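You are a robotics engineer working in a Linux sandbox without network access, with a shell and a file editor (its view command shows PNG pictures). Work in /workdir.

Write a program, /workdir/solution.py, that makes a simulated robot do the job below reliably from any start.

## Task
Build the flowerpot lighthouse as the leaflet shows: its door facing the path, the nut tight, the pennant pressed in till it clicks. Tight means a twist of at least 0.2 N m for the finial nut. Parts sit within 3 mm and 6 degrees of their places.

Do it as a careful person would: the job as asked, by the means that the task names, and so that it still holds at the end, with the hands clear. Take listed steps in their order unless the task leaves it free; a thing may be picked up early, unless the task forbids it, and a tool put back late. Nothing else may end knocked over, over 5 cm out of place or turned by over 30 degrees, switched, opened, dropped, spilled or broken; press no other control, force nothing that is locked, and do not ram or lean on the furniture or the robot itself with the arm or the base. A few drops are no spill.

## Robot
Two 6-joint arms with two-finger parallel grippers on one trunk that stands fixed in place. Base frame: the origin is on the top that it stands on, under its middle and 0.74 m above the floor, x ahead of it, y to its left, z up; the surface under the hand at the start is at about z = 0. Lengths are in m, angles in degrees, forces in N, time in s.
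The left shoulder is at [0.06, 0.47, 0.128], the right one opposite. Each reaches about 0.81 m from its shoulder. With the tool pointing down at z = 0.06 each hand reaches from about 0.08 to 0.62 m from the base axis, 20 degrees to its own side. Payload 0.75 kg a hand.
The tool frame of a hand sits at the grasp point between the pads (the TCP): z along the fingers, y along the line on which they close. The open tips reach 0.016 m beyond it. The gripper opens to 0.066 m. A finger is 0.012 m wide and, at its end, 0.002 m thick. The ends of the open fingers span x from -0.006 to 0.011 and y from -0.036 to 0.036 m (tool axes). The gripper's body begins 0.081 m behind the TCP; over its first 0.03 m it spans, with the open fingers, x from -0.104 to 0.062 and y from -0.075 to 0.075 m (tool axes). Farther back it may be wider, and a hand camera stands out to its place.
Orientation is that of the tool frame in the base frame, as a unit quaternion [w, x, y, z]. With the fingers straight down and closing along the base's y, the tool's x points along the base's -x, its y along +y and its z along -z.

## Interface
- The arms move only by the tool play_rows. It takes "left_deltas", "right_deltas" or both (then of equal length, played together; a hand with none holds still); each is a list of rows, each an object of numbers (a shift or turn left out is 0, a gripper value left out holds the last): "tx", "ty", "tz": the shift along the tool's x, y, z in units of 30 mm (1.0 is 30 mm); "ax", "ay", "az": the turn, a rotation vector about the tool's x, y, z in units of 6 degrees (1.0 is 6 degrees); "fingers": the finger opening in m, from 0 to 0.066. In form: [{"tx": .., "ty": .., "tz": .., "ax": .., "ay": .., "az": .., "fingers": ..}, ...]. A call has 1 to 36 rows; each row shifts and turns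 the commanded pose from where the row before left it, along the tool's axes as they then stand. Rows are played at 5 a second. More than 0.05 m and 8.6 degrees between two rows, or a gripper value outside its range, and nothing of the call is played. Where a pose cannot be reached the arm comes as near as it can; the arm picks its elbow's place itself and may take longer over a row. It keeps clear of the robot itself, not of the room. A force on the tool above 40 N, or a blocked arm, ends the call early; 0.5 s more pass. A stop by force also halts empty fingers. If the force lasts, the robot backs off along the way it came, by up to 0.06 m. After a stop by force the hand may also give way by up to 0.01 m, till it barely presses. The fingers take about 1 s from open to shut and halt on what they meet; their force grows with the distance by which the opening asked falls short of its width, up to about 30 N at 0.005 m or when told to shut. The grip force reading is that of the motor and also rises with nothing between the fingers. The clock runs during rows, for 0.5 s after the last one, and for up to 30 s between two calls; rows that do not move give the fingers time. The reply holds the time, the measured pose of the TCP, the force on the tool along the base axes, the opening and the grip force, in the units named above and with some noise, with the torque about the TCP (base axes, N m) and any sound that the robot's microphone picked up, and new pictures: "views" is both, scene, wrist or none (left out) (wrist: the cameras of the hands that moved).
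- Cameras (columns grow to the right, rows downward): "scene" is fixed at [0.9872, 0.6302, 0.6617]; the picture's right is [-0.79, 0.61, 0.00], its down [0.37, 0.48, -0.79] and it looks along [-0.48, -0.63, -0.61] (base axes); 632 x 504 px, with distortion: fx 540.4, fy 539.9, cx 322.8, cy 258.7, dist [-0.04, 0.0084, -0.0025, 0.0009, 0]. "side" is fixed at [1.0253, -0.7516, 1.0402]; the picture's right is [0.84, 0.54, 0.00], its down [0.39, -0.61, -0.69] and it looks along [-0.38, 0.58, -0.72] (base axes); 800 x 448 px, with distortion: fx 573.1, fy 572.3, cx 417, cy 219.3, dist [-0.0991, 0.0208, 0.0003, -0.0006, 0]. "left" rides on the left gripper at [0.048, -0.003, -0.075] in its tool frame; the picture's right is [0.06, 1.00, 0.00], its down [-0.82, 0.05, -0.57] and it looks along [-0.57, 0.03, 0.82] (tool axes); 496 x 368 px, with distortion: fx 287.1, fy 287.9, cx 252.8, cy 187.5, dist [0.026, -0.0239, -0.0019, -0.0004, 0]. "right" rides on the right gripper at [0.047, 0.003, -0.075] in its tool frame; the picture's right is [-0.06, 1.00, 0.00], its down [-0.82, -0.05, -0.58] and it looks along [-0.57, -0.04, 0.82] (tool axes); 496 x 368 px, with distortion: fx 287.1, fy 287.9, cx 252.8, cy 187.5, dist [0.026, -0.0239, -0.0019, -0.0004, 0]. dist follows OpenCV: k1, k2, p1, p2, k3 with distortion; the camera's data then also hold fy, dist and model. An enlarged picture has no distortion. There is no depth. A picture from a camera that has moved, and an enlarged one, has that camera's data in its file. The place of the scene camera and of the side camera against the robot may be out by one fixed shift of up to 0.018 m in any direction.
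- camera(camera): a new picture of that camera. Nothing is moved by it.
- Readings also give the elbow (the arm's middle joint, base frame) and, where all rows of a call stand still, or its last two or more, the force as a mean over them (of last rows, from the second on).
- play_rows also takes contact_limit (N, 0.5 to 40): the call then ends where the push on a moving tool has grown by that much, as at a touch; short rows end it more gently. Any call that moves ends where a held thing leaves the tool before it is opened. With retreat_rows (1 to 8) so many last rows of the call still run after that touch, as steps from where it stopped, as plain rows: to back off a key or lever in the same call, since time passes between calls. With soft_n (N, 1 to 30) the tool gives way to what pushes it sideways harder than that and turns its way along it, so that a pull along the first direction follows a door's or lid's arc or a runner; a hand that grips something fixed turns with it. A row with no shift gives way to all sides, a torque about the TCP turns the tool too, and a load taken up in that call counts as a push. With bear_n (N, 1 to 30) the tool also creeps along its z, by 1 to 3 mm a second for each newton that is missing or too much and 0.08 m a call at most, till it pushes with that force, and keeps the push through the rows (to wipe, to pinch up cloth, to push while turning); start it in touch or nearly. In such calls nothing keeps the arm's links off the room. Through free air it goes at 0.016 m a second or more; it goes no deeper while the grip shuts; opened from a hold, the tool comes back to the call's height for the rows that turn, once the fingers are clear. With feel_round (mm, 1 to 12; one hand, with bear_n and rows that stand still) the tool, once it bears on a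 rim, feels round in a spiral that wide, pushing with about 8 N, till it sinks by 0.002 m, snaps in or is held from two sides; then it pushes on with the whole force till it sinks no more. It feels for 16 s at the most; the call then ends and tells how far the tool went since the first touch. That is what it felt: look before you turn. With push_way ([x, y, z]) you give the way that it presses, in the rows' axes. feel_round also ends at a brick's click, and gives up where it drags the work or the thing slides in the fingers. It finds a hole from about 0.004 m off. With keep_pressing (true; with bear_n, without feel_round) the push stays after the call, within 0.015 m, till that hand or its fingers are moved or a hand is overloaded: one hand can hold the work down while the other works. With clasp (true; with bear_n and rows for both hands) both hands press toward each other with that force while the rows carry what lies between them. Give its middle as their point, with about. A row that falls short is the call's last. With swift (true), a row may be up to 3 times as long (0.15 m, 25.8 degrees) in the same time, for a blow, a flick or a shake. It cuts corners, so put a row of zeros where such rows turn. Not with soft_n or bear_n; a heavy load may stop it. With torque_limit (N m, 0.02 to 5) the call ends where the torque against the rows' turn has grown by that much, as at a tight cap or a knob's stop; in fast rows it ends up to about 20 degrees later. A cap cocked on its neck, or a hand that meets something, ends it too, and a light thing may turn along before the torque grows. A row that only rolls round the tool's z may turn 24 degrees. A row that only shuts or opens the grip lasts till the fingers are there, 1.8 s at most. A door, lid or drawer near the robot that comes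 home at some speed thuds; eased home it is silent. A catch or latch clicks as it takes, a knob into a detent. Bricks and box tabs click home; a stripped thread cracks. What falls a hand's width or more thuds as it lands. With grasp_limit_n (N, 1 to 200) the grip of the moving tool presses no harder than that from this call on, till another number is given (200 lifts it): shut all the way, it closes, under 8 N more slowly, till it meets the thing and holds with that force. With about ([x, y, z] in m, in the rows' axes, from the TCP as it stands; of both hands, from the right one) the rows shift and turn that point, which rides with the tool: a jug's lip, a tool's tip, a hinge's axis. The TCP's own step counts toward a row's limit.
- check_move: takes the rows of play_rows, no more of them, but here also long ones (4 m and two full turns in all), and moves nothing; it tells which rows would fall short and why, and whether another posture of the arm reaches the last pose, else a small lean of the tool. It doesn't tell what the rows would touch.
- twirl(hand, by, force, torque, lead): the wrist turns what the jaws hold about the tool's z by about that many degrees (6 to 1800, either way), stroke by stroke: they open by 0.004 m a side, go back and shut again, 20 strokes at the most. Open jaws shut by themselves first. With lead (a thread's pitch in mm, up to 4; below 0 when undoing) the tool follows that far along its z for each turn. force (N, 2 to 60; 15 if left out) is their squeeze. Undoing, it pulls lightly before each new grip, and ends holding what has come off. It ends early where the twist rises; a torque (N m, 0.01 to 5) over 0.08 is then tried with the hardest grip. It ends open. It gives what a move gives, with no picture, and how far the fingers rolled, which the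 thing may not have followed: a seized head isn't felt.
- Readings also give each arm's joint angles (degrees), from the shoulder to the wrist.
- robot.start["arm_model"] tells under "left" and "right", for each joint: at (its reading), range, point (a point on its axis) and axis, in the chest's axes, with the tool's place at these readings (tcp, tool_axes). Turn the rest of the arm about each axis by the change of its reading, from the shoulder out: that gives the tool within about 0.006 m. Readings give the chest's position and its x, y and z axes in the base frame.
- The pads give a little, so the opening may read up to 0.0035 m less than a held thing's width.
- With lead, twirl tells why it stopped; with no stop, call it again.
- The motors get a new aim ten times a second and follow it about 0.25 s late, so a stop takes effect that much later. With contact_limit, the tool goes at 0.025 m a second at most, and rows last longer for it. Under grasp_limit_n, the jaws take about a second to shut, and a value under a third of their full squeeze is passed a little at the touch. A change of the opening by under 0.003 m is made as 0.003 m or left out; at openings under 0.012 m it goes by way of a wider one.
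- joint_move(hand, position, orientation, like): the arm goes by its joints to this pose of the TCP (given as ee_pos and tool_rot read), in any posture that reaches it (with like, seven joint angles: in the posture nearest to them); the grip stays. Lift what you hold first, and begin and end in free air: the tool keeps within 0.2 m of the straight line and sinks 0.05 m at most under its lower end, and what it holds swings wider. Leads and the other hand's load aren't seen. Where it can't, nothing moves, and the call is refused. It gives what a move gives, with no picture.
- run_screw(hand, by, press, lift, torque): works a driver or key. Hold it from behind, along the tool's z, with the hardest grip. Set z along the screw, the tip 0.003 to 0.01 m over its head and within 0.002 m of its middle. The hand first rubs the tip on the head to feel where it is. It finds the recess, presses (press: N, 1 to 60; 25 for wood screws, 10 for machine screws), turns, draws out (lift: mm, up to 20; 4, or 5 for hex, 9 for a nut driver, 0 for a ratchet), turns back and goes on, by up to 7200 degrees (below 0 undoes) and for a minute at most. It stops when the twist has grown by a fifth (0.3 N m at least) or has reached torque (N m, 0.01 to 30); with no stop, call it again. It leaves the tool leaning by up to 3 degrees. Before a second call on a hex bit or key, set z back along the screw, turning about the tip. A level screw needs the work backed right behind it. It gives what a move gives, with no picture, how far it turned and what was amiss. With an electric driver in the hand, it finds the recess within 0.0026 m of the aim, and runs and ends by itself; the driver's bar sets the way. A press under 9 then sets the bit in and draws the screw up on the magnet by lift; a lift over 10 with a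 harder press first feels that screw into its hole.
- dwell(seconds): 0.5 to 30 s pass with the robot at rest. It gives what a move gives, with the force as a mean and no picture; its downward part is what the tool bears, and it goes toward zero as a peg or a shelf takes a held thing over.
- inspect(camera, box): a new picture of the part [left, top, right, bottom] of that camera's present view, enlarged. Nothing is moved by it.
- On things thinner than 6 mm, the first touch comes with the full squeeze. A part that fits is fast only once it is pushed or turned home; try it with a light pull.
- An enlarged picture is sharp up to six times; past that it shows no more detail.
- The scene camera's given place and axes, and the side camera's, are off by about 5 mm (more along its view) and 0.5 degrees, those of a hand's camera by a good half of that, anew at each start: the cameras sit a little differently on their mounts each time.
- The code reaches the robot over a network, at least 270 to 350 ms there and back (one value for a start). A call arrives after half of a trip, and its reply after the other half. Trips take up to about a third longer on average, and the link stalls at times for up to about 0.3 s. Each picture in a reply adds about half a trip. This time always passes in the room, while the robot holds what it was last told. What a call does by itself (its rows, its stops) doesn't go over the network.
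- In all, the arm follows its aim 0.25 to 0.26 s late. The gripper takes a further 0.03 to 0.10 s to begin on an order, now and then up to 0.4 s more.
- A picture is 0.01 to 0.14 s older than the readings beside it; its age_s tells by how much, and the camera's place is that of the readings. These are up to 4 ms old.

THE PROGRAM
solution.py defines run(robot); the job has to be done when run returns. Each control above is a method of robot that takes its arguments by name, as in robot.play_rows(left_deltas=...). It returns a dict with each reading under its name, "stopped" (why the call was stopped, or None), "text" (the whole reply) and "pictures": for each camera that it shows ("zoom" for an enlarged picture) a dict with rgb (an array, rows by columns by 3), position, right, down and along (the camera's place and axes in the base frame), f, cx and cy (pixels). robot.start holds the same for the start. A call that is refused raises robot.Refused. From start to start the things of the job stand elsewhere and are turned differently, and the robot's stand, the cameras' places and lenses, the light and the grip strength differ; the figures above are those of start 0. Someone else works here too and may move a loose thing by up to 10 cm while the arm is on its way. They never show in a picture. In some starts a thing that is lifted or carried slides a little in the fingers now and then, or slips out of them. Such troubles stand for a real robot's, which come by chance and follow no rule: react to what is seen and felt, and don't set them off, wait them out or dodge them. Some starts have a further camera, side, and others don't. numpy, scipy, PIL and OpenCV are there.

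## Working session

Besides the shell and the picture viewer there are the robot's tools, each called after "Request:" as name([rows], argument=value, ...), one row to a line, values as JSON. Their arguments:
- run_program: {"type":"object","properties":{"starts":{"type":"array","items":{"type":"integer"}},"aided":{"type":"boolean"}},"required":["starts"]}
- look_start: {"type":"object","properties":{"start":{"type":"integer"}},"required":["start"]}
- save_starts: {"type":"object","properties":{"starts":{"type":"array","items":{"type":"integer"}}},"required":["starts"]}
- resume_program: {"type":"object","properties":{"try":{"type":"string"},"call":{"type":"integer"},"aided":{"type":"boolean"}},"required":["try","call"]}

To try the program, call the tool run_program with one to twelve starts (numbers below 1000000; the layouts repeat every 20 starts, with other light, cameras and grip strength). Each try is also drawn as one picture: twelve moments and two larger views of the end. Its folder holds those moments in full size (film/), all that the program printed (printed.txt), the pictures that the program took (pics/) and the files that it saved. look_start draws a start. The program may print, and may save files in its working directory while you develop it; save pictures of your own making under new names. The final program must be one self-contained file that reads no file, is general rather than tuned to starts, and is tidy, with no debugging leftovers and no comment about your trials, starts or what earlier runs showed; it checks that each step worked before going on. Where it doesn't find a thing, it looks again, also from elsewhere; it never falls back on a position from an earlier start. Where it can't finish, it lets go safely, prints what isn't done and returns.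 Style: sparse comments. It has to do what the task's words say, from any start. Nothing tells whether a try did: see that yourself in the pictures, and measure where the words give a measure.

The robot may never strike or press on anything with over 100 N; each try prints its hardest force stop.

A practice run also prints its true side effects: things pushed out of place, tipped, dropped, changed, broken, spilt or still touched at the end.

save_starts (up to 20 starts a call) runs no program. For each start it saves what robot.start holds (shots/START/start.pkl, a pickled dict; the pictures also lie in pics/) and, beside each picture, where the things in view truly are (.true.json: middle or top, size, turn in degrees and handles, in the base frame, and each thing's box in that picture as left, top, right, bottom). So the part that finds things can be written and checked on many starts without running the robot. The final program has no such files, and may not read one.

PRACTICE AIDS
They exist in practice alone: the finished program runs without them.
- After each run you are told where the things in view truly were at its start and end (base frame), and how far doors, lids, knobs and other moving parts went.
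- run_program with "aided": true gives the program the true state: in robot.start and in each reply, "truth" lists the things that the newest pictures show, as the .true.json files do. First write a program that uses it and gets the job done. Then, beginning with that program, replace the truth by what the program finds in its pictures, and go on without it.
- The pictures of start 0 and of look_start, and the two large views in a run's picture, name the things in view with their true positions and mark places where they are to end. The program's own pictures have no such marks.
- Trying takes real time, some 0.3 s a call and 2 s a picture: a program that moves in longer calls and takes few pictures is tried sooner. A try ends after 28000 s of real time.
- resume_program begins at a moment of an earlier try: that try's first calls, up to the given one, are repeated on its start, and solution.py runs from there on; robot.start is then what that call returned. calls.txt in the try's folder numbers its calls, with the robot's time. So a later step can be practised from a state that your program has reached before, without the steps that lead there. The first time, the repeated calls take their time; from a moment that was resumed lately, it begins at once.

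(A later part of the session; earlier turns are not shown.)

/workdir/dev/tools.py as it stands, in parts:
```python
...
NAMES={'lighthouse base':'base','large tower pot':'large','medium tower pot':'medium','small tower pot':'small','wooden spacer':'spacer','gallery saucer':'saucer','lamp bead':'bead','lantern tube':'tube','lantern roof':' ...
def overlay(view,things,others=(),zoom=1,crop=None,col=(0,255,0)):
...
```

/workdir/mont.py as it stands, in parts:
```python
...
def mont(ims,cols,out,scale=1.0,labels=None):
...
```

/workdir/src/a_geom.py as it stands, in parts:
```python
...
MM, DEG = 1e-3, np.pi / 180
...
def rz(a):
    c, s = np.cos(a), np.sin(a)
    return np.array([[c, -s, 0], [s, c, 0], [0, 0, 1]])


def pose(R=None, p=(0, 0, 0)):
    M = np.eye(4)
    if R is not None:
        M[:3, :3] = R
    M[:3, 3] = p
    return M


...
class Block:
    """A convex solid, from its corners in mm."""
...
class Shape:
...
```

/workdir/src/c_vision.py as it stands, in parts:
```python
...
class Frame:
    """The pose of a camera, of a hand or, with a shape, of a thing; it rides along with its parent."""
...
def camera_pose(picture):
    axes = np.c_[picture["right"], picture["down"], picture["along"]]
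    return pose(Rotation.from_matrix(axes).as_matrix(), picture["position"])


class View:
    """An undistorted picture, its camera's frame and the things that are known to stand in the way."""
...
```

```bash
cd /workdir; cat src/d_arm.py; cat dev/load.py dev/tools.py dev/rec.py dev/fitdims.py
```

```text
# ---------------------------------------------------------------- the arms

LIMITS = np.array([[-170, -100, 24, -168, -100, -168], [170, 67, 170, 168, 121, 168]]) * DEG
LINK_MASS = (0, 0.8, 0.79, 0.32, 0.41, 0.75)
LINK_MIDDLE = np.array([(0, 0, 0), (20, 0, 200), (0, 0, 105), (0, 0, 50), (0, 0, 47), (-20, 0, -90)]) * MM
UPPER_ARM, WIDE = np.array([0.05955, 0, 0.3]), 0.066


class Chain:
    """An arm's joints, with the small errors that calibration finds."""

    def __init__(self, sign, errors=np.zeros(12)):
        self.sign, self.offsets = sign, errors[:6]
        self.root = nudged(pose(p=(0.06, -sign * 0.47, 0.128)), errors[6:12])

    def links(self, q):
        q, s = q + self.offsets, self.sign
        steps = (pose(rz(s * q[0])), pose(ry(q[1])), pose(ry(q[2]), UPPER_ARM), pose(rz(s * q[3]), 0.2 * UP),
                 pose(ry(q[4]), 0.1 * UP), pose(rz(s * q[5]), 0.2 * UP))
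        return list(itertools.accumulate(steps, np.matmul, initial=self.root))[1:]

    def tool(self, q):
        return self.links(q)[-1]

    def jacobian(self, q):
        links = self.links(q)
        axes = np.array([M[:3, k] * (self.sign if k == 2 else 1) for M, k in zip(links, (2, 1, 1, 2, 1, 2))])
        return np.c_[np.cross(axes, links[-1][:3, 3] - np.array(links)[:, :3, 3]), axes].T

    def weight(self, q):
        """The torque of the arm's own weight on each joint."""
        links, axes = self.links(q), self.jacobian(q)[3:].T
        middles = np.array([carry(M, c) for M, c in zip(links, LINK_MIDDLE)])
        return np.array([np.cross(LINK_MASS[j:] @ (middles[j:] - links[j][:3, 3]), -9.81 * UP) @ axes[j]
                         for j in range(6)])

    def solve(self, M, near=np.zeros(6), slack=0.0):
        """The joint angles for a tool pose, nearest to the given ones; None where it is out of reach."""
        R = self.root[:3, :3].T @ M[:3, :3]
        x, y, z = (M[:3, 3] - 0.2 * M[:3, 2] - self.root[:3, 3]) @ self.root[:3, :3]
        upper, span, crook = 0.30585, np.sqrt(x * x + y * y + z * z), 0.19595
        if not 0.15 < span < upper + 0.3:
            return None
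        waist = np.arctan2(y, x)
        elbow = np.arccos((span ** 2 - upper ** 2 - 0.09) / (0.6 * upper)) + crook
        shoulder = (np.arctan2(np.hypot(x, y), z) - crook
                    - np.arccos(min((span ** 2 + upper ** 2 - 0.09) / (2 * span * upper), 1)))
        W = ry(-shoulder - elbow) @ rz(-waist) @ R
        a, b, c = np.arctan2(W[1, 2], W[0, 2]), np.arccos(min(W[2, 2], 1)), np.arctan2(W[2, 1], -W[2, 0])
        s, best = self.sign, None
        for roll, bend, twist in ((a, b, c), (a + np.pi, -b, c + np.pi)):
            q = wrap(np.array([s * waist, shoulder, elbow, s * roll, bend, s * twist]) - self.offsets)
            if (q > LIMITS[0] - slack).all() and (q < LIMITS[1] + slack).all():
                if best is None or norm(q - near) < norm(best - near):
                    best = q
        return best

    def refine(self, M, q, rounds=3):
        """Joint angles near q for a tool pose; at a straight wrist the place is kept rather than the turn."""
        w = 1 / spread(1, 1)
        for _ in range(rounds):
            J = self.jacobian(q) * w[:, None]
            q = q + np.linalg.solve(J.T @ J + 20 * np.eye(6), J.T @ (gap(self.tool(q), M) * w))
        return q


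def leaning(point, heading, lean):
    """A tool pose with the fingers closing level, leaning from straight down toward a heading."""
    return pose(rz(heading) @ ry(np.pi - lean), point)


def eased(length):
    """Shares of a move from row to row, for a move that is so many full rows long."""
    n = int(length + min(length, 2)) + 1
    speed = np.minimum(np.minimum(np.arange(n) + 1, n - np.arange(n)), 3)
    return np.cumsum(speed) / speed.sum()


SAG = np.array([0, 0.13, 0.11, 0.6, 0.35, 0]) * DEG
SLACK = np.array([0.25, 0.55, 0.45, 0.15, 0.1, 0.25]) * DEG
ERROR_SPREAD = np.r_[[2 * DEG] * 6, spread(6, 0.5), spread(4, 0.6)]


class Arm:
    """One arm with its soft joints, its camera and what it holds."""

    def __init__(self, robot, name):
        self.robot, self.name, self.sign = robot, name, 1 if name == "right" else -1
        self.nominal, self.chain = Chain(self.sign), Chain(self.sign)
        self.errors, self.bias, self.sightings = np.zeros(18), np.zeros(6), []
        self.hand, self.held = Frame(np.eye(4), PALM, "hand"), None
        self.fingers = {side: Frame(np.eye(4), shape, "finger", self.hand) for side, shape in FINGERS.items()}
        self.links = {k: Frame(np.eye(4), shape, "arm") for k, shape in LINKS.items()}
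        self.body = [self.hand, *self.fingers.values(), *self.links.values()]
        self.shoulder = self.nominal.root[:3, 3]
        self.note(robot.start)
        self.aim = self.q + self.droop(self.q)
        self.camera = Frame(camera_pose(robot.start["pictures"][name]), parent=self.hand)
        self.mount, self.mount_seen = self.camera.local, None

    def note(self, reply):
        q = np.delete(reply[self.name + "_joint angles"], 2) * DEG
        J = self.nominal.jacobian(q)[:3]
        miss = reply[self.name + "_ee_pos"] - self.nominal.tool(q)[:3, 3]
        self.q = q + J.T @ np.linalg.solve(J @ J.T + 0.02 * np.eye(3), miss)
        self.opening, self.force = reply[self.name + "_opening"], np.array(reply[self.name + "_ft_force"])
        self.arrange(self.q, self.opening)

    def arrange(self, q, opening):
        links = self.chain.links(q)
        self.hand.local = links[-1]
        for k, link in self.links.items():
            link.local = links[k]
        for side, finger in self.fingers.items():
            finger.local = pose(p=(0, side * opening / 2, 0))

    def bearing(self, point):
        return np.arctan2(point[1] - self.shoulder[1], point[0] - self.shoulder[0])

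    def solve(self, M):
        """Joint angles for a tool pose, with room to spare for the lift that makes up for the sag."""
        q = self.chain.solve(M, np.zeros(6))
        return None if q is None or abs(q[3]) > 125 * DEG else q

    # ------------------------------------------------------------ moving

    def droop(self, q):
        return self.bias - SAG * self.nominal.weight(q)

    def play(self, aims, fingers=None, **limits):
        for k in range(0, len(aims), 36):
            rows = []
            for aim in aims[k:k + 36]:
                step = inv(self.nominal.tool(self.aim)) @ self.nominal.tool(aim)
                step = np.r_[step[:3, 3] / 0.03, rotvec(step[:3, :3]) / (6 * DEG)]
                rows.append(dict(zip(("tx", "ty", "tz", "ax", "ay", "az"), step.tolist())))
                self.aim = aim
            if fingers is not None:
                rows[0]["fingers"] = float(np.clip(fingers, 0, WIDE))
            reply = self.robot.play_rows(**{self.name + "_deltas": rows}, **limits)
            self.note(reply)
            if reply["stopped"]:
                self.anchor(self.q)
                raise Trouble(f"the {self.name} arm stopped: {reply['stopped']}")

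    def anchor(self, q):
        """Sets the commanded pose outright, so that it is known."""
        self.aim = q + self.droop(q)
        M = self.nominal.tool(self.aim)
        self.note(self.robot.joint_move(hand=self.name, position=M[:3, 3].tolist(),
                                        orientation=np.roll(Rotation.from_matrix(M[:3, :3]).as_quat(), 1).tolist(),
                                        like=np.insert(q / DEG, 2, 0).tolist()))

    def follow(self, path, fingers=None, learn=0.6):
        """Plays joint angles, leading each joint by its sag and friction; in free air it learns what that lacks."""
        way, aims = np.zeros(6), []
        for before, q in zip([self.q, *path], path):
            way = np.clip(way + (q - before) / (0.05 * DEG), -1, 1)
            aims.append(q + self.droop(q) + SLACK * way)
        self.play(aims + [aims[-1]] * 2 + [aims[-1] - 0.7 * SLACK * way], fingers)
        miss = self.chain.refine(self.chain.tool(path[-1]), self.q, 1) - self.q
        self.bias = np.clip(self.bias + learn * np.abs(way) * miss, -1.5 * DEG, 1.5 * DEG)

    def straight(self, goal, pace):
        start, q, path = self.hand.pose, self.q, []
        d = gap(start, goal)
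        for t in eased(max(norm(d[:3]) / pace, norm(d[3:]) / (5 * DEG))):
            path.append(q := self.chain.refine(nudged(start, d * t), q))
        return path

    def slide(self, goal, pace=12 * MM, **how):
        self.follow(self.straight(goal, pace), **how)

    def sweep(self, a, b, pace=30 * MM):
        tools = [self.chain.tool(a + (b - a) * t) for t in np.linspace(0, 1, 7)]
        steps = np.array([gap(A, B) for A, B in zip(tools, tools[1:])]) * 6
        rows = max(norm(steps[:, :3], axis=1).max() / pace, norm(steps[:, 3:], axis=1).max() / (6 * DEG),
                   np.abs(b - a).max() / (8 * DEG))
        return [a + (b - a) * t for t in eased(rows)]

    def settle(self, goal, across=0.7 * MM, height=1.5 * MM, turn=1.2 * DEG, point=None, tries=7):
        """Corrects the tool till a point on it is that near its goal; the wrist, which rubs least, does the fine work."""
        point = np.zeros(3) if point is None else carry(inv(self.hand.pose), point)
        limit = np.r_[across, across, height, [turn] * 3]
        for _ in range(tries):
            at = self.hand.pose
            miss = np.r_[carry(goal, point) - carry(at, point), gap(at, goal)[3:]] / limit
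            if max(norm(miss[:2]), abs(miss[2]), norm(miss[3:])) < 1:
                return True
            J = self.chain.jacobian(self.q)
            J[:3] += np.cross(J[3:].T, at[:3, :3] @ point).T
            J /= limit[:, None]
            for joints in ([3, 4], [0, 3, 4, 5], [0, 2, 3, 4, 5], [0, 1, 2, 3, 4, 5]):
                step, part = np.zeros(6), J[:, joints]
                step[joints] = np.linalg.solve(part.T @ part + 30 * np.eye(len(joints)), part.T @ miss)
                if norm(miss - J @ step) < 0.65:
                    break
            self.follow([self.q + step * t for t in eased(norm(miss * limit) / 0.02)])
        return False

    def grip(self, opening, force=None):
        self.play([self.aim] * (1 if opening else 3), opening, **({"grasp_limit_n": force} if force else {}))

    # ------------------------------------------------------------ seeing

    def view(self, others=()):
        picture = self.robot.camera(camera=self.name)["pictures"][self.name]
        return View(picture, self.camera, [*self.fingers.values(), *others])

    def calibrate(self):
        """Fits the errors of the joints, the stand and the camera's mount to where the camera was found to be."""
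        for _ in range(4):
            chain, mount = Chain(self.sign, self.errors), nudged(self.mount, self.errors[12:])
            terms = []
            if self.mount_seen:
                terms.append((np.eye(6, 18, 12), gap(mount, self.mount_seen[0]), self.mount_seen[1]))
            for q, seen, doubt in self.sightings:
                tool = chain.tool(q)
                eye = tool @ mount
                J = np.hstack([chain.jacobian(q), np.eye(6), block_diag(tool[:3, :3], tool[:3, :3])])
                J[:3, :6] += np.cross(J[3:, :6].T, eye[:3, 3] - tool[:3, 3]).T
                J[:3, 9:12] = np.cross(np.eye(3), eye[:3, 3] - self.shoulder).T
                terms.append((J, gap(eye, seen), doubt + covariance(spread(0.4, 0.1))))
            H, pull = np.diag(ERROR_SPREAD ** -2), -self.errors * ERROR_SPREAD ** -2
            for J, miss, doubt in terms:
                W = inv(doubt)
                W /= 1 + miss @ W @ miss / 30
                H, pull = H + J.T @ W @ J, pull + J.T @ W @ miss
            self.errors = self.errors + np.linalg.solve(H, pull)
        self.chain, self.camera.local = Chain(self.sign, self.errors), nudged(self.mount, self.errors[12:])
        self.arrange(self.q, self.opening)

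    def sighted(self, doubt):
        """Learns from the hand's frame having been fitted to the pictures, and holds to that fit for now."""
        hand, eye = self.hand.pose, self.camera.pose
        T = np.eye(6)
        T[:3, 3:] = np.cross(np.eye(3), eye[:3, 3] - hand[:3, 3]).T
        self.sightings.append((self.q, eye, T @ doubt @ T.T))
        self.calibrate()
        self.chain.root = eye @ inv(self.camera.pose) @ self.chain.root
        self.arrange(self.q, self.opening)
import os
os.environ['OMP_NUM_THREADS']=os.environ['OPENBLAS_NUM_THREADS']='1'
for _f in ('src/a_geom.py','src/b_shapes.py','src/c_vision.py','src/d_arm.py','dev/tools.py'): exec(compile(open('/workdir/'+_f).read(),_f,'exec'))
import pickle,sys,glob,time,json,os
sys.path.insert(0,'/workdir')
from mont import mont
np.set_printoptions(precision=2,suppress=True,linewidth=200)
NAMES={'lighthouse base':'base','large tower pot':'large','medium tower pot':'medium','small tower pot':'small','wooden spacer':'spacer','gallery saucer':'saucer','lamp bead':'bead','lantern tube':'tube','lantern roof':'roof','toy hut':'hut','toy tree':'tree','finial nut':'nut','blue pennant':'pennant','ware board':'board'}
def overlay(view,things,others=(),zoom=1,crop=None,col=(0,255,0)):
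    im=view.rgb[:,:,::-1].copy(); o=np.zeros(2)
    if crop is not None:
        c=view.project(things[0].middle); r=int(crop*things[0].shape.size/view.pixel(things[0].middle)); zoom=zoom/(2*r); o=np.round(c-r)
        im=cv2.warpAffine(im,np.array([[zoom,0,-o[0]*zoom],[0,zoom,-o[1]*zoom]]),(int(round(2*r*zoom)),)*2,flags=cv2.INTER_CUBIC)
    elif zoom!=1: im=cv2.warpAffine(im,np.array([[zoom,0,0],[0,zoom,0.]]),tuple(int(x*zoom) for x in view.size),flags=cv2.INTER_CUBIC)
    g=np.clip(110/im.mean(),1,2.2); im=(255*(im/255.)**(1/g**0.8)).astype(np.uint8)
    for t in things:
        p,n=view.outline(t,[*things,*others])
        for u in (view.project(p)-o)*zoom: cv2.circle(im,tuple(int(x*16) for x in u),12,col,-1,cv2.LINE_AA,4)
    return im
import pickle,time
np.set_printoptions(precision=2,suppress=True,linewidth=200)
NAMES={'lighthouse base':'base','large tower pot':'large','medium tower pot':'medium','small tower pot':'small','wooden spacer':'spacer','gallery saucer':'saucer','lamp bead':'bead','lantern tube':'tube','lantern roof':'roof','toy hut':'hut','toy tree':'tree','finial nut':'nut','blue pennant':'pennant','ware board':'board'}
exec(open('/workdir/dev/load.py').read())
from scipy.spatial import cKDTree
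def setup(run):
    L=pickle.load(open(f'runs/{run}/log.pkl','rb')); cams={}; views=[]
    for m,k,r in L[:60]:
        if m=='inspect' and len(views)<32:
            P=r['pictures']['zoom']; c=cams.setdefault(k['camera'],Frame(camera_pose(P))); views.append(View(P,c))
    tr=[t for t in L[0][2]['truth'] if t['name'] in NAMES]
    tr+=[t for t in L[-1][2].get('truth',[]) if t['name']=='ware board' and not any(x['centre']==t['centre'] for x in tr)]
    th=[]
    for t in tr:
        n=NAMES[t['name']]; s=SH[n]; R=rz(t['yaw']*DEG)
        c=np.array(t['centre'],float)
        if n=='board': c[2]=0.0045
        f=Frame(pose(R,c-R@s.middle),s,n); f.t=t; th.append(f)
    return L,cams,views,th
def place(run):
    L,cams,views,th=setup(run)
    big=[t for t in th if t.name in('base','board')]; up=[t for t in th if t.t['tilt']==0 and t.name not in('tube','board','base')]
    m0={c:c.pose for c in cams.values()}|{t:t.pose for t in th}
    for c in cams.values():
        vs=[v for v in views if v.camera is c][:3]; hunt(c,big+up,vs,spread(10,0.4))
    wide=[v for i,v in enumerate(views) if i%16<3]
    fr={c:spread(15,0.6) for c in cams.values()}|{t:np.r_[[.4*MM]*2,.05*MM,1e-4,1e-4,(0.4 if t in big else 1)*DEG] for t in big+up}
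    fit(big+up,wide,fr,means=m0); fit(big+up,wide,fr,means=m0)
    for k,c in cams.items(): print(k,gap(m0[c],c.pose)/spread(1,1))
    small=[t for t in th if t not in big]
    for i,t in enumerate(small):
        t.views=[views[3+i],views[19+i]]
        if t.t['tilt']>0:
            best=None; cen=np.array(t.t['centre'])
            for a in np.arange(0,360,30)*DEG:
              for sp in ((0,) if t.name not in('pennant','hut','large') else ((90,-90) if t.name=='pennant' else (0,))):
                R=rot(np.array([np.cos(a),np.sin(a),0])*t.t['tilt']*DEG)@rz(t.t['yaw']*DEG if t.name!='pennant' else a+(sp+90)*DEG)
                t.pose=pose(R,cen-R@t.shape.middle); hunt(t,[t],t.views,spread(2,8),th,200); fit([t],t.views,{t:spread(2,8)},th); s=match(t,t.views,th)[0]
                if best is None or s>best[0]: best=s,t.pose
            t.pose=best[1]
        fit([t],t.views,{t:spread(2,3)},th)
    for t in big: t.views=wide
    return L,cams,views,th
def tune(name,inst,reach,fixed=()):
    p,f=DIM[name]; keys=[k for k in p if k not in fixed]; A=[];b=[];W=[]; nI=len(inst)
    sh=[f(p|{k:p[k]+0.2}) for k in keys]
    for i,(t,th) in enumerate(inst):
        for v in t.views:
            pts,n=v.outline(t,th,500)
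            if len(pts)<5: continue
            off,cl=v.find_edges(pts,n,reach); u=v.project(pts); row=np.zeros((len(pts),len(keys)+6*nI))
            def dist(s):
                q,tg=s.outline(carry(inv(t.pose),v.eye),max(0.0002,s.size/300)); q=carry(t.pose,q); d,j=cKDTree(q).query(pts); tg=tg[j]@t.pose[:3,:3].T
                e=pts-q[j]; e-=tg*np.sum(e*tg,1)[:,None]; return np.sum((v.project(pts-e)-u)*n,1)
            d0=dist(t.shape)
            for k,s in enumerate(sh): row[:,k]=np.clip((dist(s)-d0)/0.2,-1.5*MM/v.pixel(t.middle),1.5*MM/v.pixel(t.middle))
            g=v.pull(pts,n); row[:,len(keys)+6*i:len(keys)+6*i+6]=np.c_[g,np.cross(pts-t.pose[:3,3],g)]*spread(1,1)
            A.append(row); b.append(off); W.append(cl)
    A=np.vstack(A); b=np.concatenate(b); W=np.concatenate(W); x=np.zeros(A.shape[1])
    pr=np.r_[np.ones(len(keys))*8,np.concatenate([[4,4,4,1,1,1] if t.t['tilt'] else [4,4,200,200,200,1] for t,_ in inst])]
    for sc in (1,.6,.4):
        w=W/(1+((b-A@x)/(sc*reach))**2)**2; x=np.linalg.solve(A.T@(A*w[:,None])+np.diag(pr),A.T@(w*b))
    for k,d in zip(keys,x): p[k]=round(float(p[k]+d),2)
    SH[name]=f(p)
    for i,(t,_) in enumerate(inst): t.shape=SH[name]; t.pose=nudged(t.pose,x[len(keys)+6*i:][:6]*spread(1,1))
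if __name__=='__main__':
    S=[place(r) for r in('005_start8','005_start10')]; ims=[]
    for name in DIM:
        inst=[(t,s[3]) for s in S for t in s[3] if t.name==name]
        for reach in(6,5,4,3,2,2): tune(name,inst,reach,('H','hp') if name in('tree',) else ())
        print(name,DIM[name][0],[round(match(t,t.views,th)[0],2) for t,th in inst])
        if name not in('base','board'): ims+=[overlay(v,[t],th,300,0.9) for t,th in inst[:1]+inst[-1:] for v in t.views][:3]
    json.dump({k:v[0] for k,v in DIM.items()},open('dev/dims.json','w'))
    mont(ims[:18],6,'/tmp/m.png'); mont(ims[18:],6,'/tmp/m2.png')
```

View /workdir/start0/pics/000_scene.png

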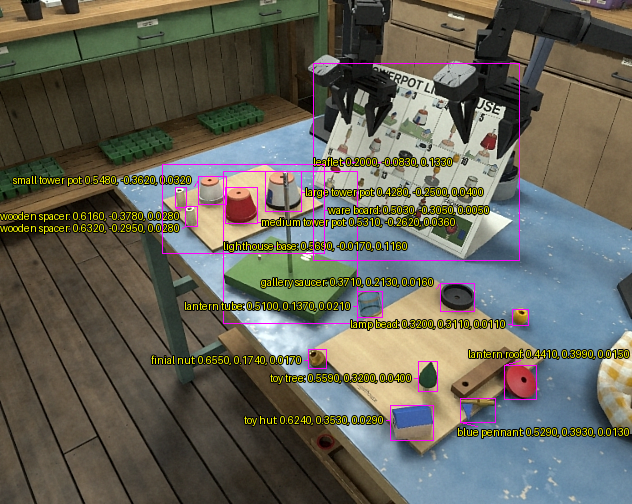

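View /workdir/start0/pics/000_side.png

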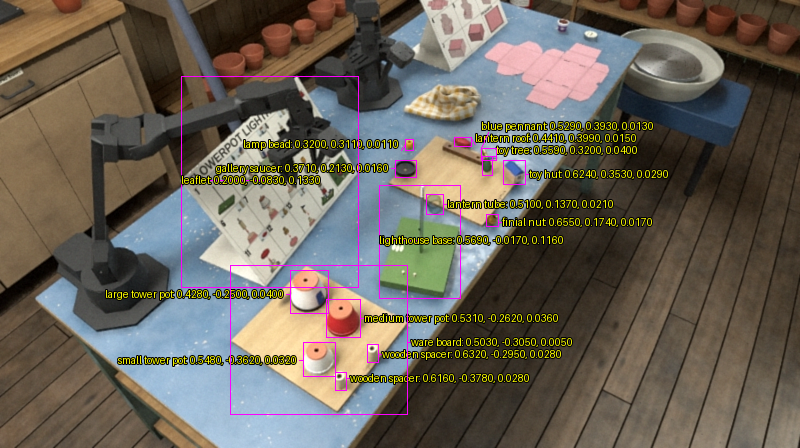

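```bash
cd /workdir; cat solution.py | tail -60; cat mont.py; python3 - <<'E'
import json
d=json.load(open('shots/0/pics/000_scene.true.json'))
for t in d['things']: print({k:v for k,v in t.items()})
E
ls pics shots/0/pics; cat dev/wristcal.py dev/grip2.py
```

```text
    def view(self, others=()):
        picture = self.robot.camera(camera=self.name)["pictures"][self.name]
        return View(picture, self.camera, [*self.fingers.values(), *others])

    def calibrate(self):
        """Fits the errors of the joints, the stand and the camera's mount to where the camera was found to be."""
        for _ in range(4):
            chain, mount = Chain(self.sign, self.errors), nudged(self.mount, self.errors[12:])
            terms = []
            if self.mount_seen:
                terms.append((np.eye(6, 18, 12), gap(mount, self.mount_seen[0]), self.mount_seen[1]))
            for q, seen, doubt in self.sightings:
                tool = chain.tool(q)
                eye = tool @ mount
                J = np.hstack([chain.jacobian(q), np.eye(6), block_diag(tool[:3, :3], tool[:3, :3])])
                J[:3, :6] += np.cross(J[3:, :6].T, eye[:3, 3] - tool[:3, 3]).T
                J[:3, 9:12] = np.cross(np.eye(3), eye[:3, 3] - self.shoulder).T
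                terms.append((J, gap(eye, seen), doubt + covariance(spread(0.4, 0.1))))
            H, pull = np.diag(ERROR_SPREAD ** -2), -self.errors * ERROR_SPREAD ** -2
            for J, miss, doubt in terms:
                W = inv(doubt)
                W /= 1 + miss @ W @ miss / 30
                H, pull = H + J.T @ W @ J, pull + J.T @ W @ miss
            self.errors = self.errors + np.linalg.solve(H, pull)
        self.chain, self.camera.local = Chain(self.sign, self.errors), nudged(self.mount, self.errors[12:])
        self.arrange(self.q, self.opening)

    def sighted(self, doubt):
        """Learns from the hand's frame having been fitted to the pictures, and holds to that fit for now."""
        hand, eye = self.hand.pose, self.camera.pose
        T = np.eye(6)
        T[:3, 3:] = np.cross(np.eye(3), eye[:3, 3] - hand[:3, 3]).T
        self.sightings.append((self.q, eye, T @ doubt @ T.T))
        self.calibrate()
        self.chain.root = eye @ inv(self.camera.pose) @ self.chain.root
        self.arrange(self.q, self.opening)
import pickle,time
np.set_printoptions(precision=2,suppress=True,linewidth=200)
NAMES={'lighthouse base':'base','large tower pot':'large','medium tower pot':'medium','small tower pot':'small','wooden spacer':'spacer','gallery saucer':'saucer','lamp bead':'bead','lantern tube':'tube','lantern roof':'roof','toy hut':'hut','toy tree':'tree','finial nut':'nut','blue pennant':'pennant','ware board':'board'}
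def run(robot):
    h='right'; ch=Chain(1); out=[]
    def rd(r): return np.array(r[h+'_joint angles'])[[0,1,3,4,5,6]]*DEG
    def row(A,B):
        t=A[:3,:3].T@(B[:3,3]-A[:3,3])/0.03; a=rotvec(A[:3,:3].T@B[:3,:3])/DEG/6
        return dict(zip('tx ty tz ax ay az'.split(),map(float,np.r_[t,a])))
    p=[0.66,-0.47,0.3]; C=leaning(p,0*DEG,45*DEG); qc=ch.solve(C); x,y,z,w=Rotation.from_matrix(C[:3,:3]).as_quat()
    r=robot.joint_move(hand=h,position=p,orientation=[w,x,y,z],like=np.insert(qc/DEG,2,0).tolist())
    def log(tag,r): out.append((tag,r['clock'],ch.solve(C,qc),rd(r),np.array(r[h+'_ee_pos']),r[h+'_moment'],C.copy(),r[h+'_ft_force']))
    def go(Ms,tag,n=5):
        nonlocal C
        rows=[]
        for M in Ms: rows.append(row(C,M)); C=M
        log(tag,robot.play_rows(right_deltas=rows+[{}]*n))
    go([C],'zero')
    for amp in(1.3,3):
      def wig(M): return [M@pose(rz(-amp*DEG)),M]
      for j,d,n in((4,.06,14),(3,.1,12)):
        for k in range(n): go(wig(ch.tool(ch.solve(C,qc)+np.eye(6)[j]*d*DEG)),'j%d'%j,2)
      for k in range(14): go(wig(shifted(C,[0,0,-1*MM])),'zz',2)
    pickle.dump(out,open('id.pkl','wb'))
import sys,cv2,numpy as np
def mont(ims,cols,out,scale=1.0,labels=None):
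    ims=[cv2.imread(i) if isinstance(i,str) else i for i in ims]
    h=max(i.shape[0] for i in ims); w=max(i.shape[1] for i in ims)
    rows=(len(ims)+cols-1)//cols
    M=np.zeros((rows*h,cols*w,3),np.uint8)
    for k,i in enumerate(ims):
        y,x=(k//cols)*h,(k%cols)*w
        M[y:y+i.shape[0],x:x+i.shape[1]]=i
        if labels: cv2.putText(M,str(labels[k]),(x+4,y+16),0,0.55,(0,255,255),1,cv2.LINE_AA)
    if scale!=1: M=cv2.resize(M,None,fx=scale,fy=scale,interpolation=cv2.INTER_AREA if scale<1 else cv2.INTER_CUBIC)
    cv2.imwrite(out,M)
if __name__=='__main__':
    import os
    mont(sys.argv[3:],int(sys.argv[1]),'/tmp/m.png',float(sys.argv[2]),[os.path.basename(a)[:-4] for a in sys.argv[3:]])
{'name': 'lighthouse base', 'centre': [0.569, -0.017, 0.116], 'size': [0.2, 0.144, 0.231], 'yaw': -70.0, 'tilt': 0, 'foot_top_z': [0.0, 0.231], 'box': [223, 171, 357, 323]}
{'name': 'large tower pot', 'centre': [0.428, -0.25, 0.04], 'size': [0.08, 0.078, 0.062], 'yaw': 90.0, 'tilt': 0, 'foot_top_z': [0.009, 0.071], 'box': [265, 171, 301, 211]}
{'name': 'medium tower pot', 'centre': [0.531, -0.262, 0.036], 'size': [0.07, 0.068, 0.054], 'yaw': 8.0, 'tilt': 0, 'foot_top_z': [0.009, 0.063], 'box': [225, 187, 257, 223]}
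{'name': 'small tower pot', 'centre': [0.548, -0.362, 0.032], 'size': [0.06, 0.058, 0.046], 'yaw': -71.0, 'tilt': 0, 'foot_top_z': [0.009, 0.055], 'box': [198, 176, 226, 204]}
{'name': 'wooden spacer', 'centre': [0.616, -0.378, 0.028], 'size': [0.019, 0.019, 0.038], 'yaw': 159.0, 'tilt': 0, 'foot_top_z': [0.009, 0.047], 'box': [175, 187, 186, 207]}
{'name': 'wooden spacer', 'centre': [0.632, -0.295, 0.028], 'size': [0.019, 0.019, 0.038], 'yaw': 141.0, 'tilt': 0, 'foot_top_z': [0.009, 0.047], 'box': [185, 206, 197, 226]}
{'name': 'gallery saucer', 'centre': [0.371, 0.213, 0.016], 'size': [0.058, 0.057, 0.014], 'yaw': 2.0, 'tilt': 0, 'foot_top_z': [0.009, 0.023], 'box': [440, 283, 474, 311]}
{'name': 'lamp bead', 'centre': [0.32, 0.311, 0.011], 'size': [0.023, 0.023, 0.022], 'yaw': -57.0, 'tilt': 0, 'foot_top_z': [0.0, 0.022], 'box': [512, 309, 528, 325]}
{'name': 'lantern tube', 'centre': [0.51, 0.137, 0.021], 'size': [0.038, 0.038, 0.032], 'yaw': 67.0, 'tilt': 19, 'foot_top_z': [-0.002, 0.045], 'box': [357, 291, 382, 317]}
{'name': 'lantern roof', 'centre': [0.441, 0.399, 0.015], 'size': [0.05, 0.05, 0.019], 'yaw': 105.0, 'tilt': 27, 'foot_top_z': [-0.007, 0.037], 'box': [504, 365, 536, 399]}
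{'name': 'toy hut', 'centre': [0.624, 0.353, 0.029], 'size': [0.033, 0.05, 0.039], 'yaw': 61.0, 'tilt': 0, 'foot_top_z': [0.009, 0.048], 'box': [390, 405, 433, 440]}
{'name': 'toy tree', 'centre': [0.559, 0.32, 0.04], 'size': [0.026, 0.026, 0.062], 'yaw': 108.0, 'tilt': 0, 'foot_top_z': [0.009, 0.071], 'box': [418, 361, 437, 391]}
{'name': 'finial nut', 'centre': [0.655, 0.174, 0.017], 'size': [0.026, 0.026, 0.026], 'yaw': -60.0, 'tilt': 23, 'foot_top_z': [-0.002, 0.036], 'box': [308, 349, 326, 368]}
{'name': 'blue pennant', 'centre': [0.529, 0.393, 0.013], 'size': [0.036, 0.013, 0.049], 'yaw': 47.0, 'tilt': 92, 'foot_top_z': [0.002, 0.024], 'box': [460, 398, 495, 422]}
{'name': 'leaflet', 'centre': [0.2, -0.083, 0.133], 'size': [0.42, 0.193, 0.265], 'yaw': 98.0, 'tilt': 0, 'foot_top_z': [0.0, 0.265], 'box': [313, 63, 519, 260]}
{'name': 'ware board', 'centre': [0.503, -0.305, 0.005], 'size': [0.24, 0.28, 0.009], 'yaw': 90.0, 'tilt': 0, 'foot_top_z': [0.0, 0.009], 'box': [162, 164, 324, 253]}
pics:

shots/0/pics:
000_left.json
000_left.png
000_left.true.json
000_right.json
000_right.png
000_right.true.json
000_scene.json
000_scene.png
000_scene.true.json
000_side.json
000_side.png
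000_side.true.json
exec(open('/workdir/dev/fitdims.py').read().split("if __name__")[0])
from dev import kin0
out=[]
for run in('005_start8','005_start10'):
    L,cams,views,th=place(run); last=None
    for m,k,r in L:
        if 'left_ee_pos' in r: last=r
        if m=='camera':
            h=k['camera']; P=r['pictures'][h]; C0=camera_pose(P); c=Frame(C0); v=View(P,c); best=None
            use=[t for t in th if t.name not in('tube','pennant','tree')]
            for it in range(3):
                c.pose=C0; hunt(c,use,[v],spread(6,3)); fit(use,[v],{c:spread(8,3)}); s=np.mean([match(t,[v],th)[0] for t in use])
                if best is None or s>best[0]: best=s,c.pose
            c.pose=best[1]; cov=fit(use,[v],{c:spread(8,3)},reaches=(3,2,2))[c]
            out.append((run,h,kin0.qs(last,h),kin0.pose(last,h),C0,c.pose,cov,best[0]))
            g=gap(C0,c.pose); R=kin0.pose(last,h)[:3,:3]
            if len(out)%22<8: print(run[-2:],h[0],'%.2f'%best[0],(kin0.qs(last,h)/DEG).round(),g[:3]/MM,'rot(tool)',R.T@g[3:]/DEG)
pickle.dump(out,open('dev/wrist.pkl','wb'))
exec(open('/workdir/dev/grip.py').read().split("if __name__")[0])
Ms=pickle.load(open('/tmp/Ms.pkl','rb'))
D|=dict(y0=-.5,by=75,cz=-82,bz0=-102,bz1=-79,t0=-1.5,t1=8.5,cs=8.3,th=1.5,za=-52,l1=29.5,zl=-51,zb=-39,a1=20,zo=-39,ia=6)
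mount=pose(Rotation.from_matrix(np.c_[[-0.06,1,0],[-.82,-.05,-.58],[-.57,-.04,.82]]).as_matrix(),[.047,.003,-.075])
L=pickle.load(open('runs/006_start1/log.pkl','rb'))
W=[(View(pic(R+'%03d_right'%n),Frame(np.eye(4))),w) for n,w in((7,.066),(10,.02),(15,0),(21,.066),(24,.02),(29,0),(35,.066),(38,.02),(43,0))]
V.append(W); Ms.append(inv(mount)); M0=[M.copy() for M in Ms]
t=Frame(Ms[3],Shape(*[Block(o,'b') for o in solids(D,.066)[:6]])); vs=[v for v,w in W if w>.06]; hunt(t,[t],vs,spread(2,1.5)); Ms[3]=t.pose
keys=[k for k in D if k not in('zo',)]; D0=dict(D)
for reach in(7,6,5,4,3,3,2,2):
    items=[]
    for k,vs in enumerate(V):
        for v,w in vs:
            S=solids(D,w); S=S[:6] if k==3 else S
            ok=[v.local(carry(Ms[k],s*MM))[:,2].min()>0.004 for s in S]
            U=[v.project(carry(Ms[k],s*MM)) for s in S]; H=[ConvexHull(u) if o else None for u,o in zip(U,ok)]
            for a,(s,u,h) in enumerate(zip(S,U,H)):
                if h is None: continue
                for (i,j),e in zip(h.simplices,h.equations):
                    n=int(min(norm(u[i]-u[j]),600)/12)
                    if not n: continue
                    f=(np.arange(n)+.5)/n; P=carry(Ms[k],(s[i]+f[:,None]*(s[j]-s[i]))*MM); px=v.project(P); keep=v.shows(P,8)
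                    for b,g in enumerate(H):
                        if b!=a and g is not None: keep&=(px@g.equations[:,:2].T+g.equations[:,2]).max(1)>1
                    if keep.any():
                        N=np.tile(e[:2],(keep.sum(),1)); off,cl=v.find_edges(P[keep],N,reach)
                        items.append((k,v,w,a,i,j,f[keep],e[:2],px[keep]@e[:2]+off,cl))
    def unpack(x): return D|{k:D[k]+d for k,d in zip(keys,x)},[nudged(M,x[len(keys)+6*k:][:6]*spread(1,1)) for k,M in enumerate(Ms)]
    def res(x):
        d,ms=unpack(x); SS={w:solids(d,w) for w in(.066,.02,0)}; r=[]
        for k,v,w,a,i,j,f,n,tg,cl in items:
            s=SS[w][a]; r.append((v.project(carry(ms[k],(s[i]+f[:,None]*(s[j]-s[i]))*MM))@n-tg)*cl)
        return np.concatenate(r+[[(d[k]-D0[k])/1 for k in keys],[(d['bz1']+80)*3,(d['t0']+d['t1']-6.8)*20,(d['th']-1.5)*5],*[gap(a,b)/spread(4,2) for a,b in zip(M0,ms)]])
    x=least_squares(res,np.zeros(len(keys)+24),loss='cauchy',f_scale=reach/3,max_nfev=6,diff_step=None).x; D,Ms=unpack(x)
print({k:round(float(v),1) for k,v in D.items()}); print('mount',gap(mount,inv(Ms[3]))/spread(1,1))
ims=[overlay(v,[Frame(M,shape(D,w))]) for M,vs in zip(Ms[:3],V) for v,w in (vs[1],vs[3])]+[overlay(v,[Frame(Ms[3],Shape(*[Block(o,'b') for o in solids(D,w)[:6]]))],zoom=1.27) for v,w in W[3:6]]
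mont([cv2.resize(i,(632,504)) for i in ims],3,'/tmp/m.png')
```

```bash
cd /workdir; ls runs/002_start12/pics runs/003_start12/pics runs/004_start12/pics | head -80; ls /tmp/*.png
```

```text
runs/002_start12/pics:
000_left.json
000_left.png
000_right.json
000_right.png
000_scene.json
000_scene.png
000_side.json
000_side.png

runs/003_start12/pics:
000_left.json
000_left.png
000_right.json
000_right.png
000_scene.json
000_scene.png
000_side.json
000_side.png
001_zoom.json
001_zoom.png
002_zoom.json
002_zoom.png
003_zoom.json
003_zoom.png
004_zoom.json
004_zoom.png
005_zoom.json
005_zoom.png
006_zoom.json
006_zoom.png
007_zoom.json
007_zoom.png
008_zoom.json
008_zoom.png

runs/004_start12/pics:
000_left.json
000_left.png
000_right.json
000_right.png
000_scene.json
000_scene.png
000_side.json
000_side.png
/tmp/m.png
/tmp/m0.png
/tmp/m12.png
/tmp/m18.png
/tmp/m2.png
/tmp/m3.png
/tmp/m6.png
```

```bash
cd /workdir; python3 mont.py 3 0.8 runs/003_start12/pics/00[1-6]_zoom.png
```

```text
(no output)
```

View /tmp/m.png

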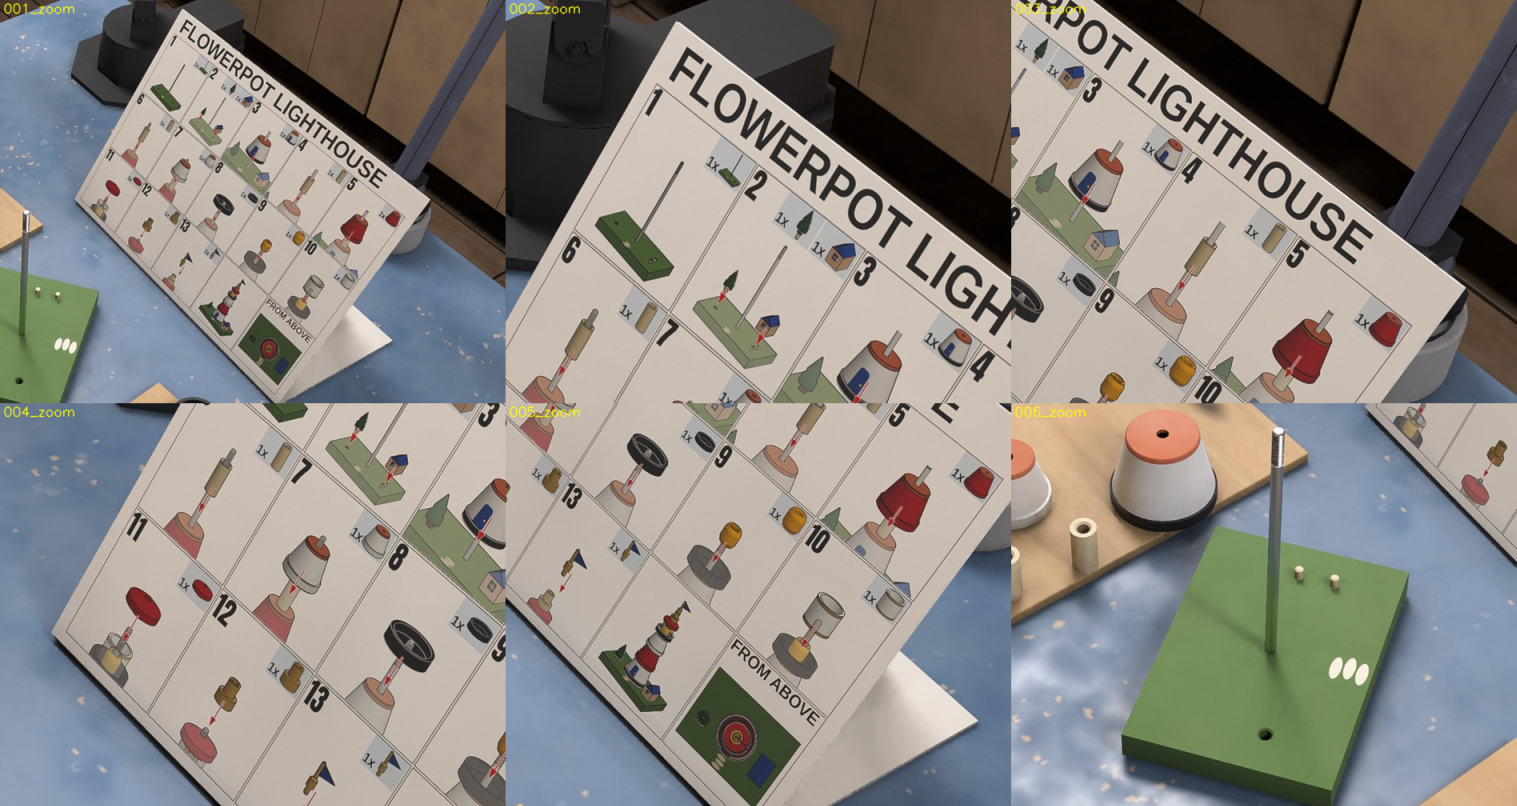

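```bash
cd /workdir; cat > /tmp/lf.py <<'E'
exec(open('/workdir/dev/load.py').read())
from scipy.optimize import least_squares
ims=[]
for s in (3,12):
    st=pickle.load(open(f'shots/{s}/start.pkl','rb'))
    T=json.load(open(f'shots/{s}/pics/000_scene.true.json'))['things']
    t=[t for t in T if t['name']=='leaflet' and abs(t['centre'][1])<.4][0]
    print(t, list(st.keys())[:3] if s==3 else '')
    sh=Shape(Block([(x,y,z) for x in(-210,210) for y,z in((-96.5,0),(96.5,0),(45,265))],'white'))
    f=Frame(pose(rz(t['yaw']*DEG),np.r_[t['centre'][:2],0]),sh)
    for c in('scene','side'):
        P=st['pictures'][c]; v=View(P,Frame(camera_pose(P))); ims.append(overlay(v,[f],zoom=500,crop=1.0))
print({k:(v if k!='rgb' else v.shape) for k,v in P.items()})
mont(ims,4,'/tmp/m.png',0.8)
E
python3 /tmp/lf.py; cat runs/005_start8/calls.txt | head -5; cat runs/003_start12/pics/006_zoom.json
```

```text
{'name': 'leaflet', 'centre': [0.186, -0.093, 0.133], 'size': [0.42, 0.193, 0.265], 'yaw': 96.0, 'tilt': 0, 'foot_top_z': [0.0, 0.265], 'box': [98, 59, 280, 287]} ['stopped', 'text', 'clock']
1 2.2 s joint_move
2 4.6 s joint_move
3 4.9 s inspect
4 5.5 s inspect
5 6.1 s inspect
{"position": [1.0591, 0.6236, 1.0921], "right": [-0.8351, 0.55, 0.0], "down": [0.402, 0.6103, -0.6826], "along": [-0.3754, -0.57, -0.7308], "f": 2516.6, "cx": 264.8, "cy": 162.3, "age_s": 0.103}Traceback (most recent call last):
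  File "/tmp/lf.py", line 7, in <module>
    t=[t for t in T if t['name']=='leaflet' and abs(t['centre'][1])<.4][0]
      ~~~~~~~~~~~~~~~~~~~~~~~~~~~~~~~~~~~~~~~~~~~~~~~~~~~~~~~~~~~~~~~~~^^^
IndexError: list index out of range
```

View /tmp/m.png

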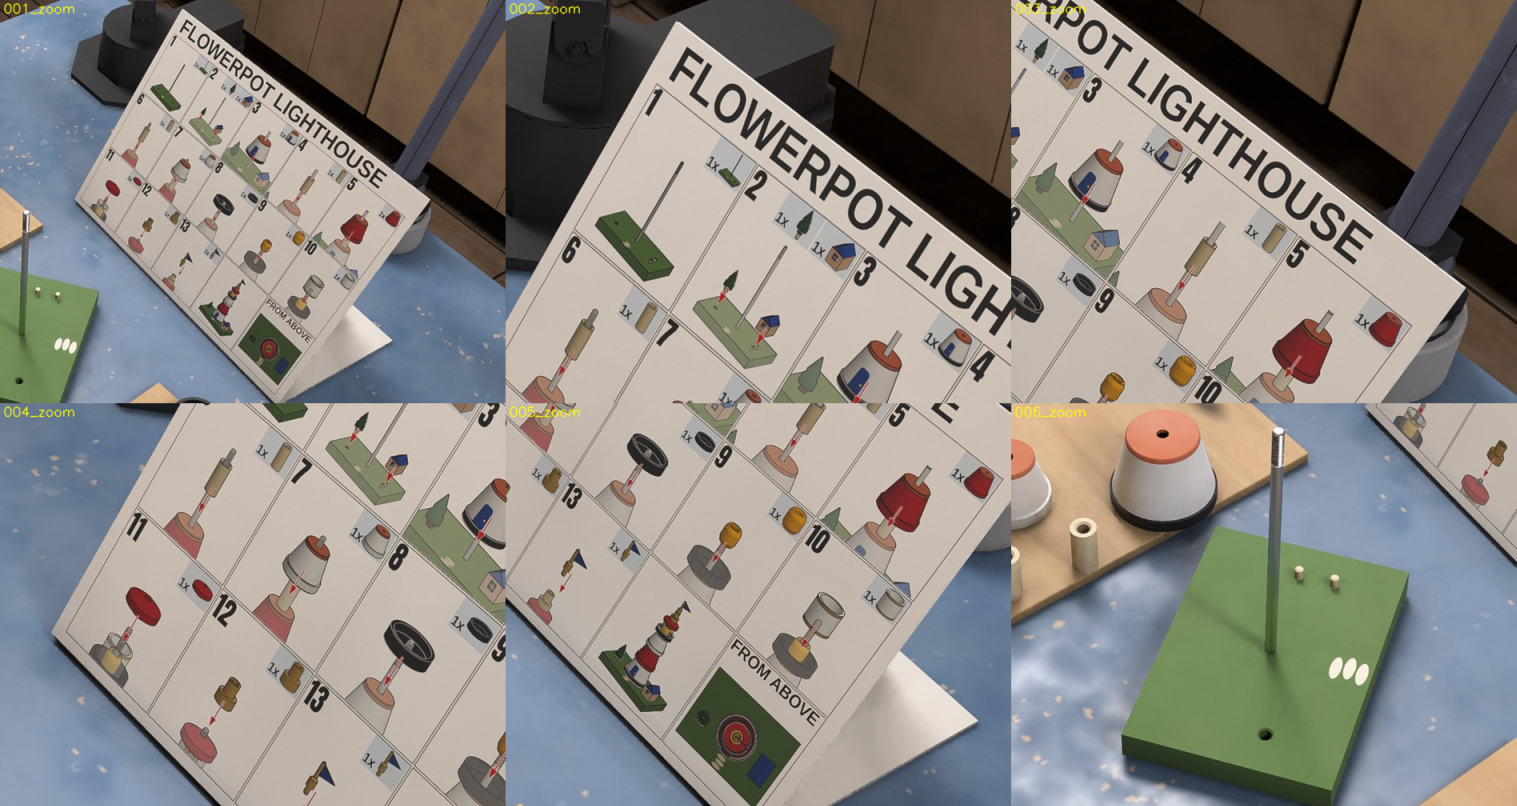

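```bash
cd /workdir; cat >> dev/tools.py <<'E'
def truth(s):
    out=[]
    for f in sorted(glob.glob(f'/workdir/shots/{s}/pics/*.true.json')):
        for t in json.load(open(f))['things']:
            if not any(o['centre']==t['centre'] for o in out): out.append(t)
    return out
E
sed -i "s/T=json.load.*/T=truth(s)/; s/(3,12)/(3,5)/" /tmp/lf.py; python3 /tmp/lf.py; python3 - <<'E'
exec(open('/workdir/dev/load.py').read())
for s in range(20):
    T=truth(s); print(s,len(T),[(t['name'],t['centre'],t['size']) for t in T if t['name'] not in NAMES and t['name']!='leaflet' ][:2], sum(t['name']=='ware board' for t in T), sum(t['name']=='leaflet' for t in T))
E
```

```text
{'name': 'leaflet', 'centre': [0.186, -0.093, 0.133], 'size': [0.42, 0.193, 0.265], 'yaw': 96.0, 'tilt': 0, 'foot_top_z': [0.0, 0.265]} ['stopped', 'text', 'clock']
{'name': 'leaflet', 'centre': [0.215, -0.042, 0.133], 'size': [0.42, 0.193, 0.265], 'yaw': 85.0, 'tilt': 0, 'foot_top_z': [0.0, 0.265], 'box': [-4, -5, 188, 27]} 
{'position': array([ 0.96, -0.75,  0.9 ]), 'right': array([0.9 , 0.43, 0.  ]), 'down': array([ 0.31, -0.65, -0.7 ]), 'along': array([-0.3 ,  0.63, -0.72]), 'f': 573.1, 'cx': 417.0, 'cy': 219.3, 'fy': 572.3, 'dist': array([-0.1 ,  0.02,  0.  , -0.  ,  0.  ]), 'model': 'radial', 'age_s': 0.114, 'rgb': (448, 800, 3)}
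0 16 [] 1 1
1 16 [] 1 1
2 16 [] 1 1
3 16 [] 0 2
4 16 [] 1 1
5 16 [] 1 1
6 16 [] 1 1
7 16 [] 1 1
8 16 [] 1 1
9 16 [] 1 1
10 16 [] 1 1
11 16 [] 1 1Traceback (most recent call last):
  File "<stdin>", line 3, in <module>
KeyError: 'size'
```

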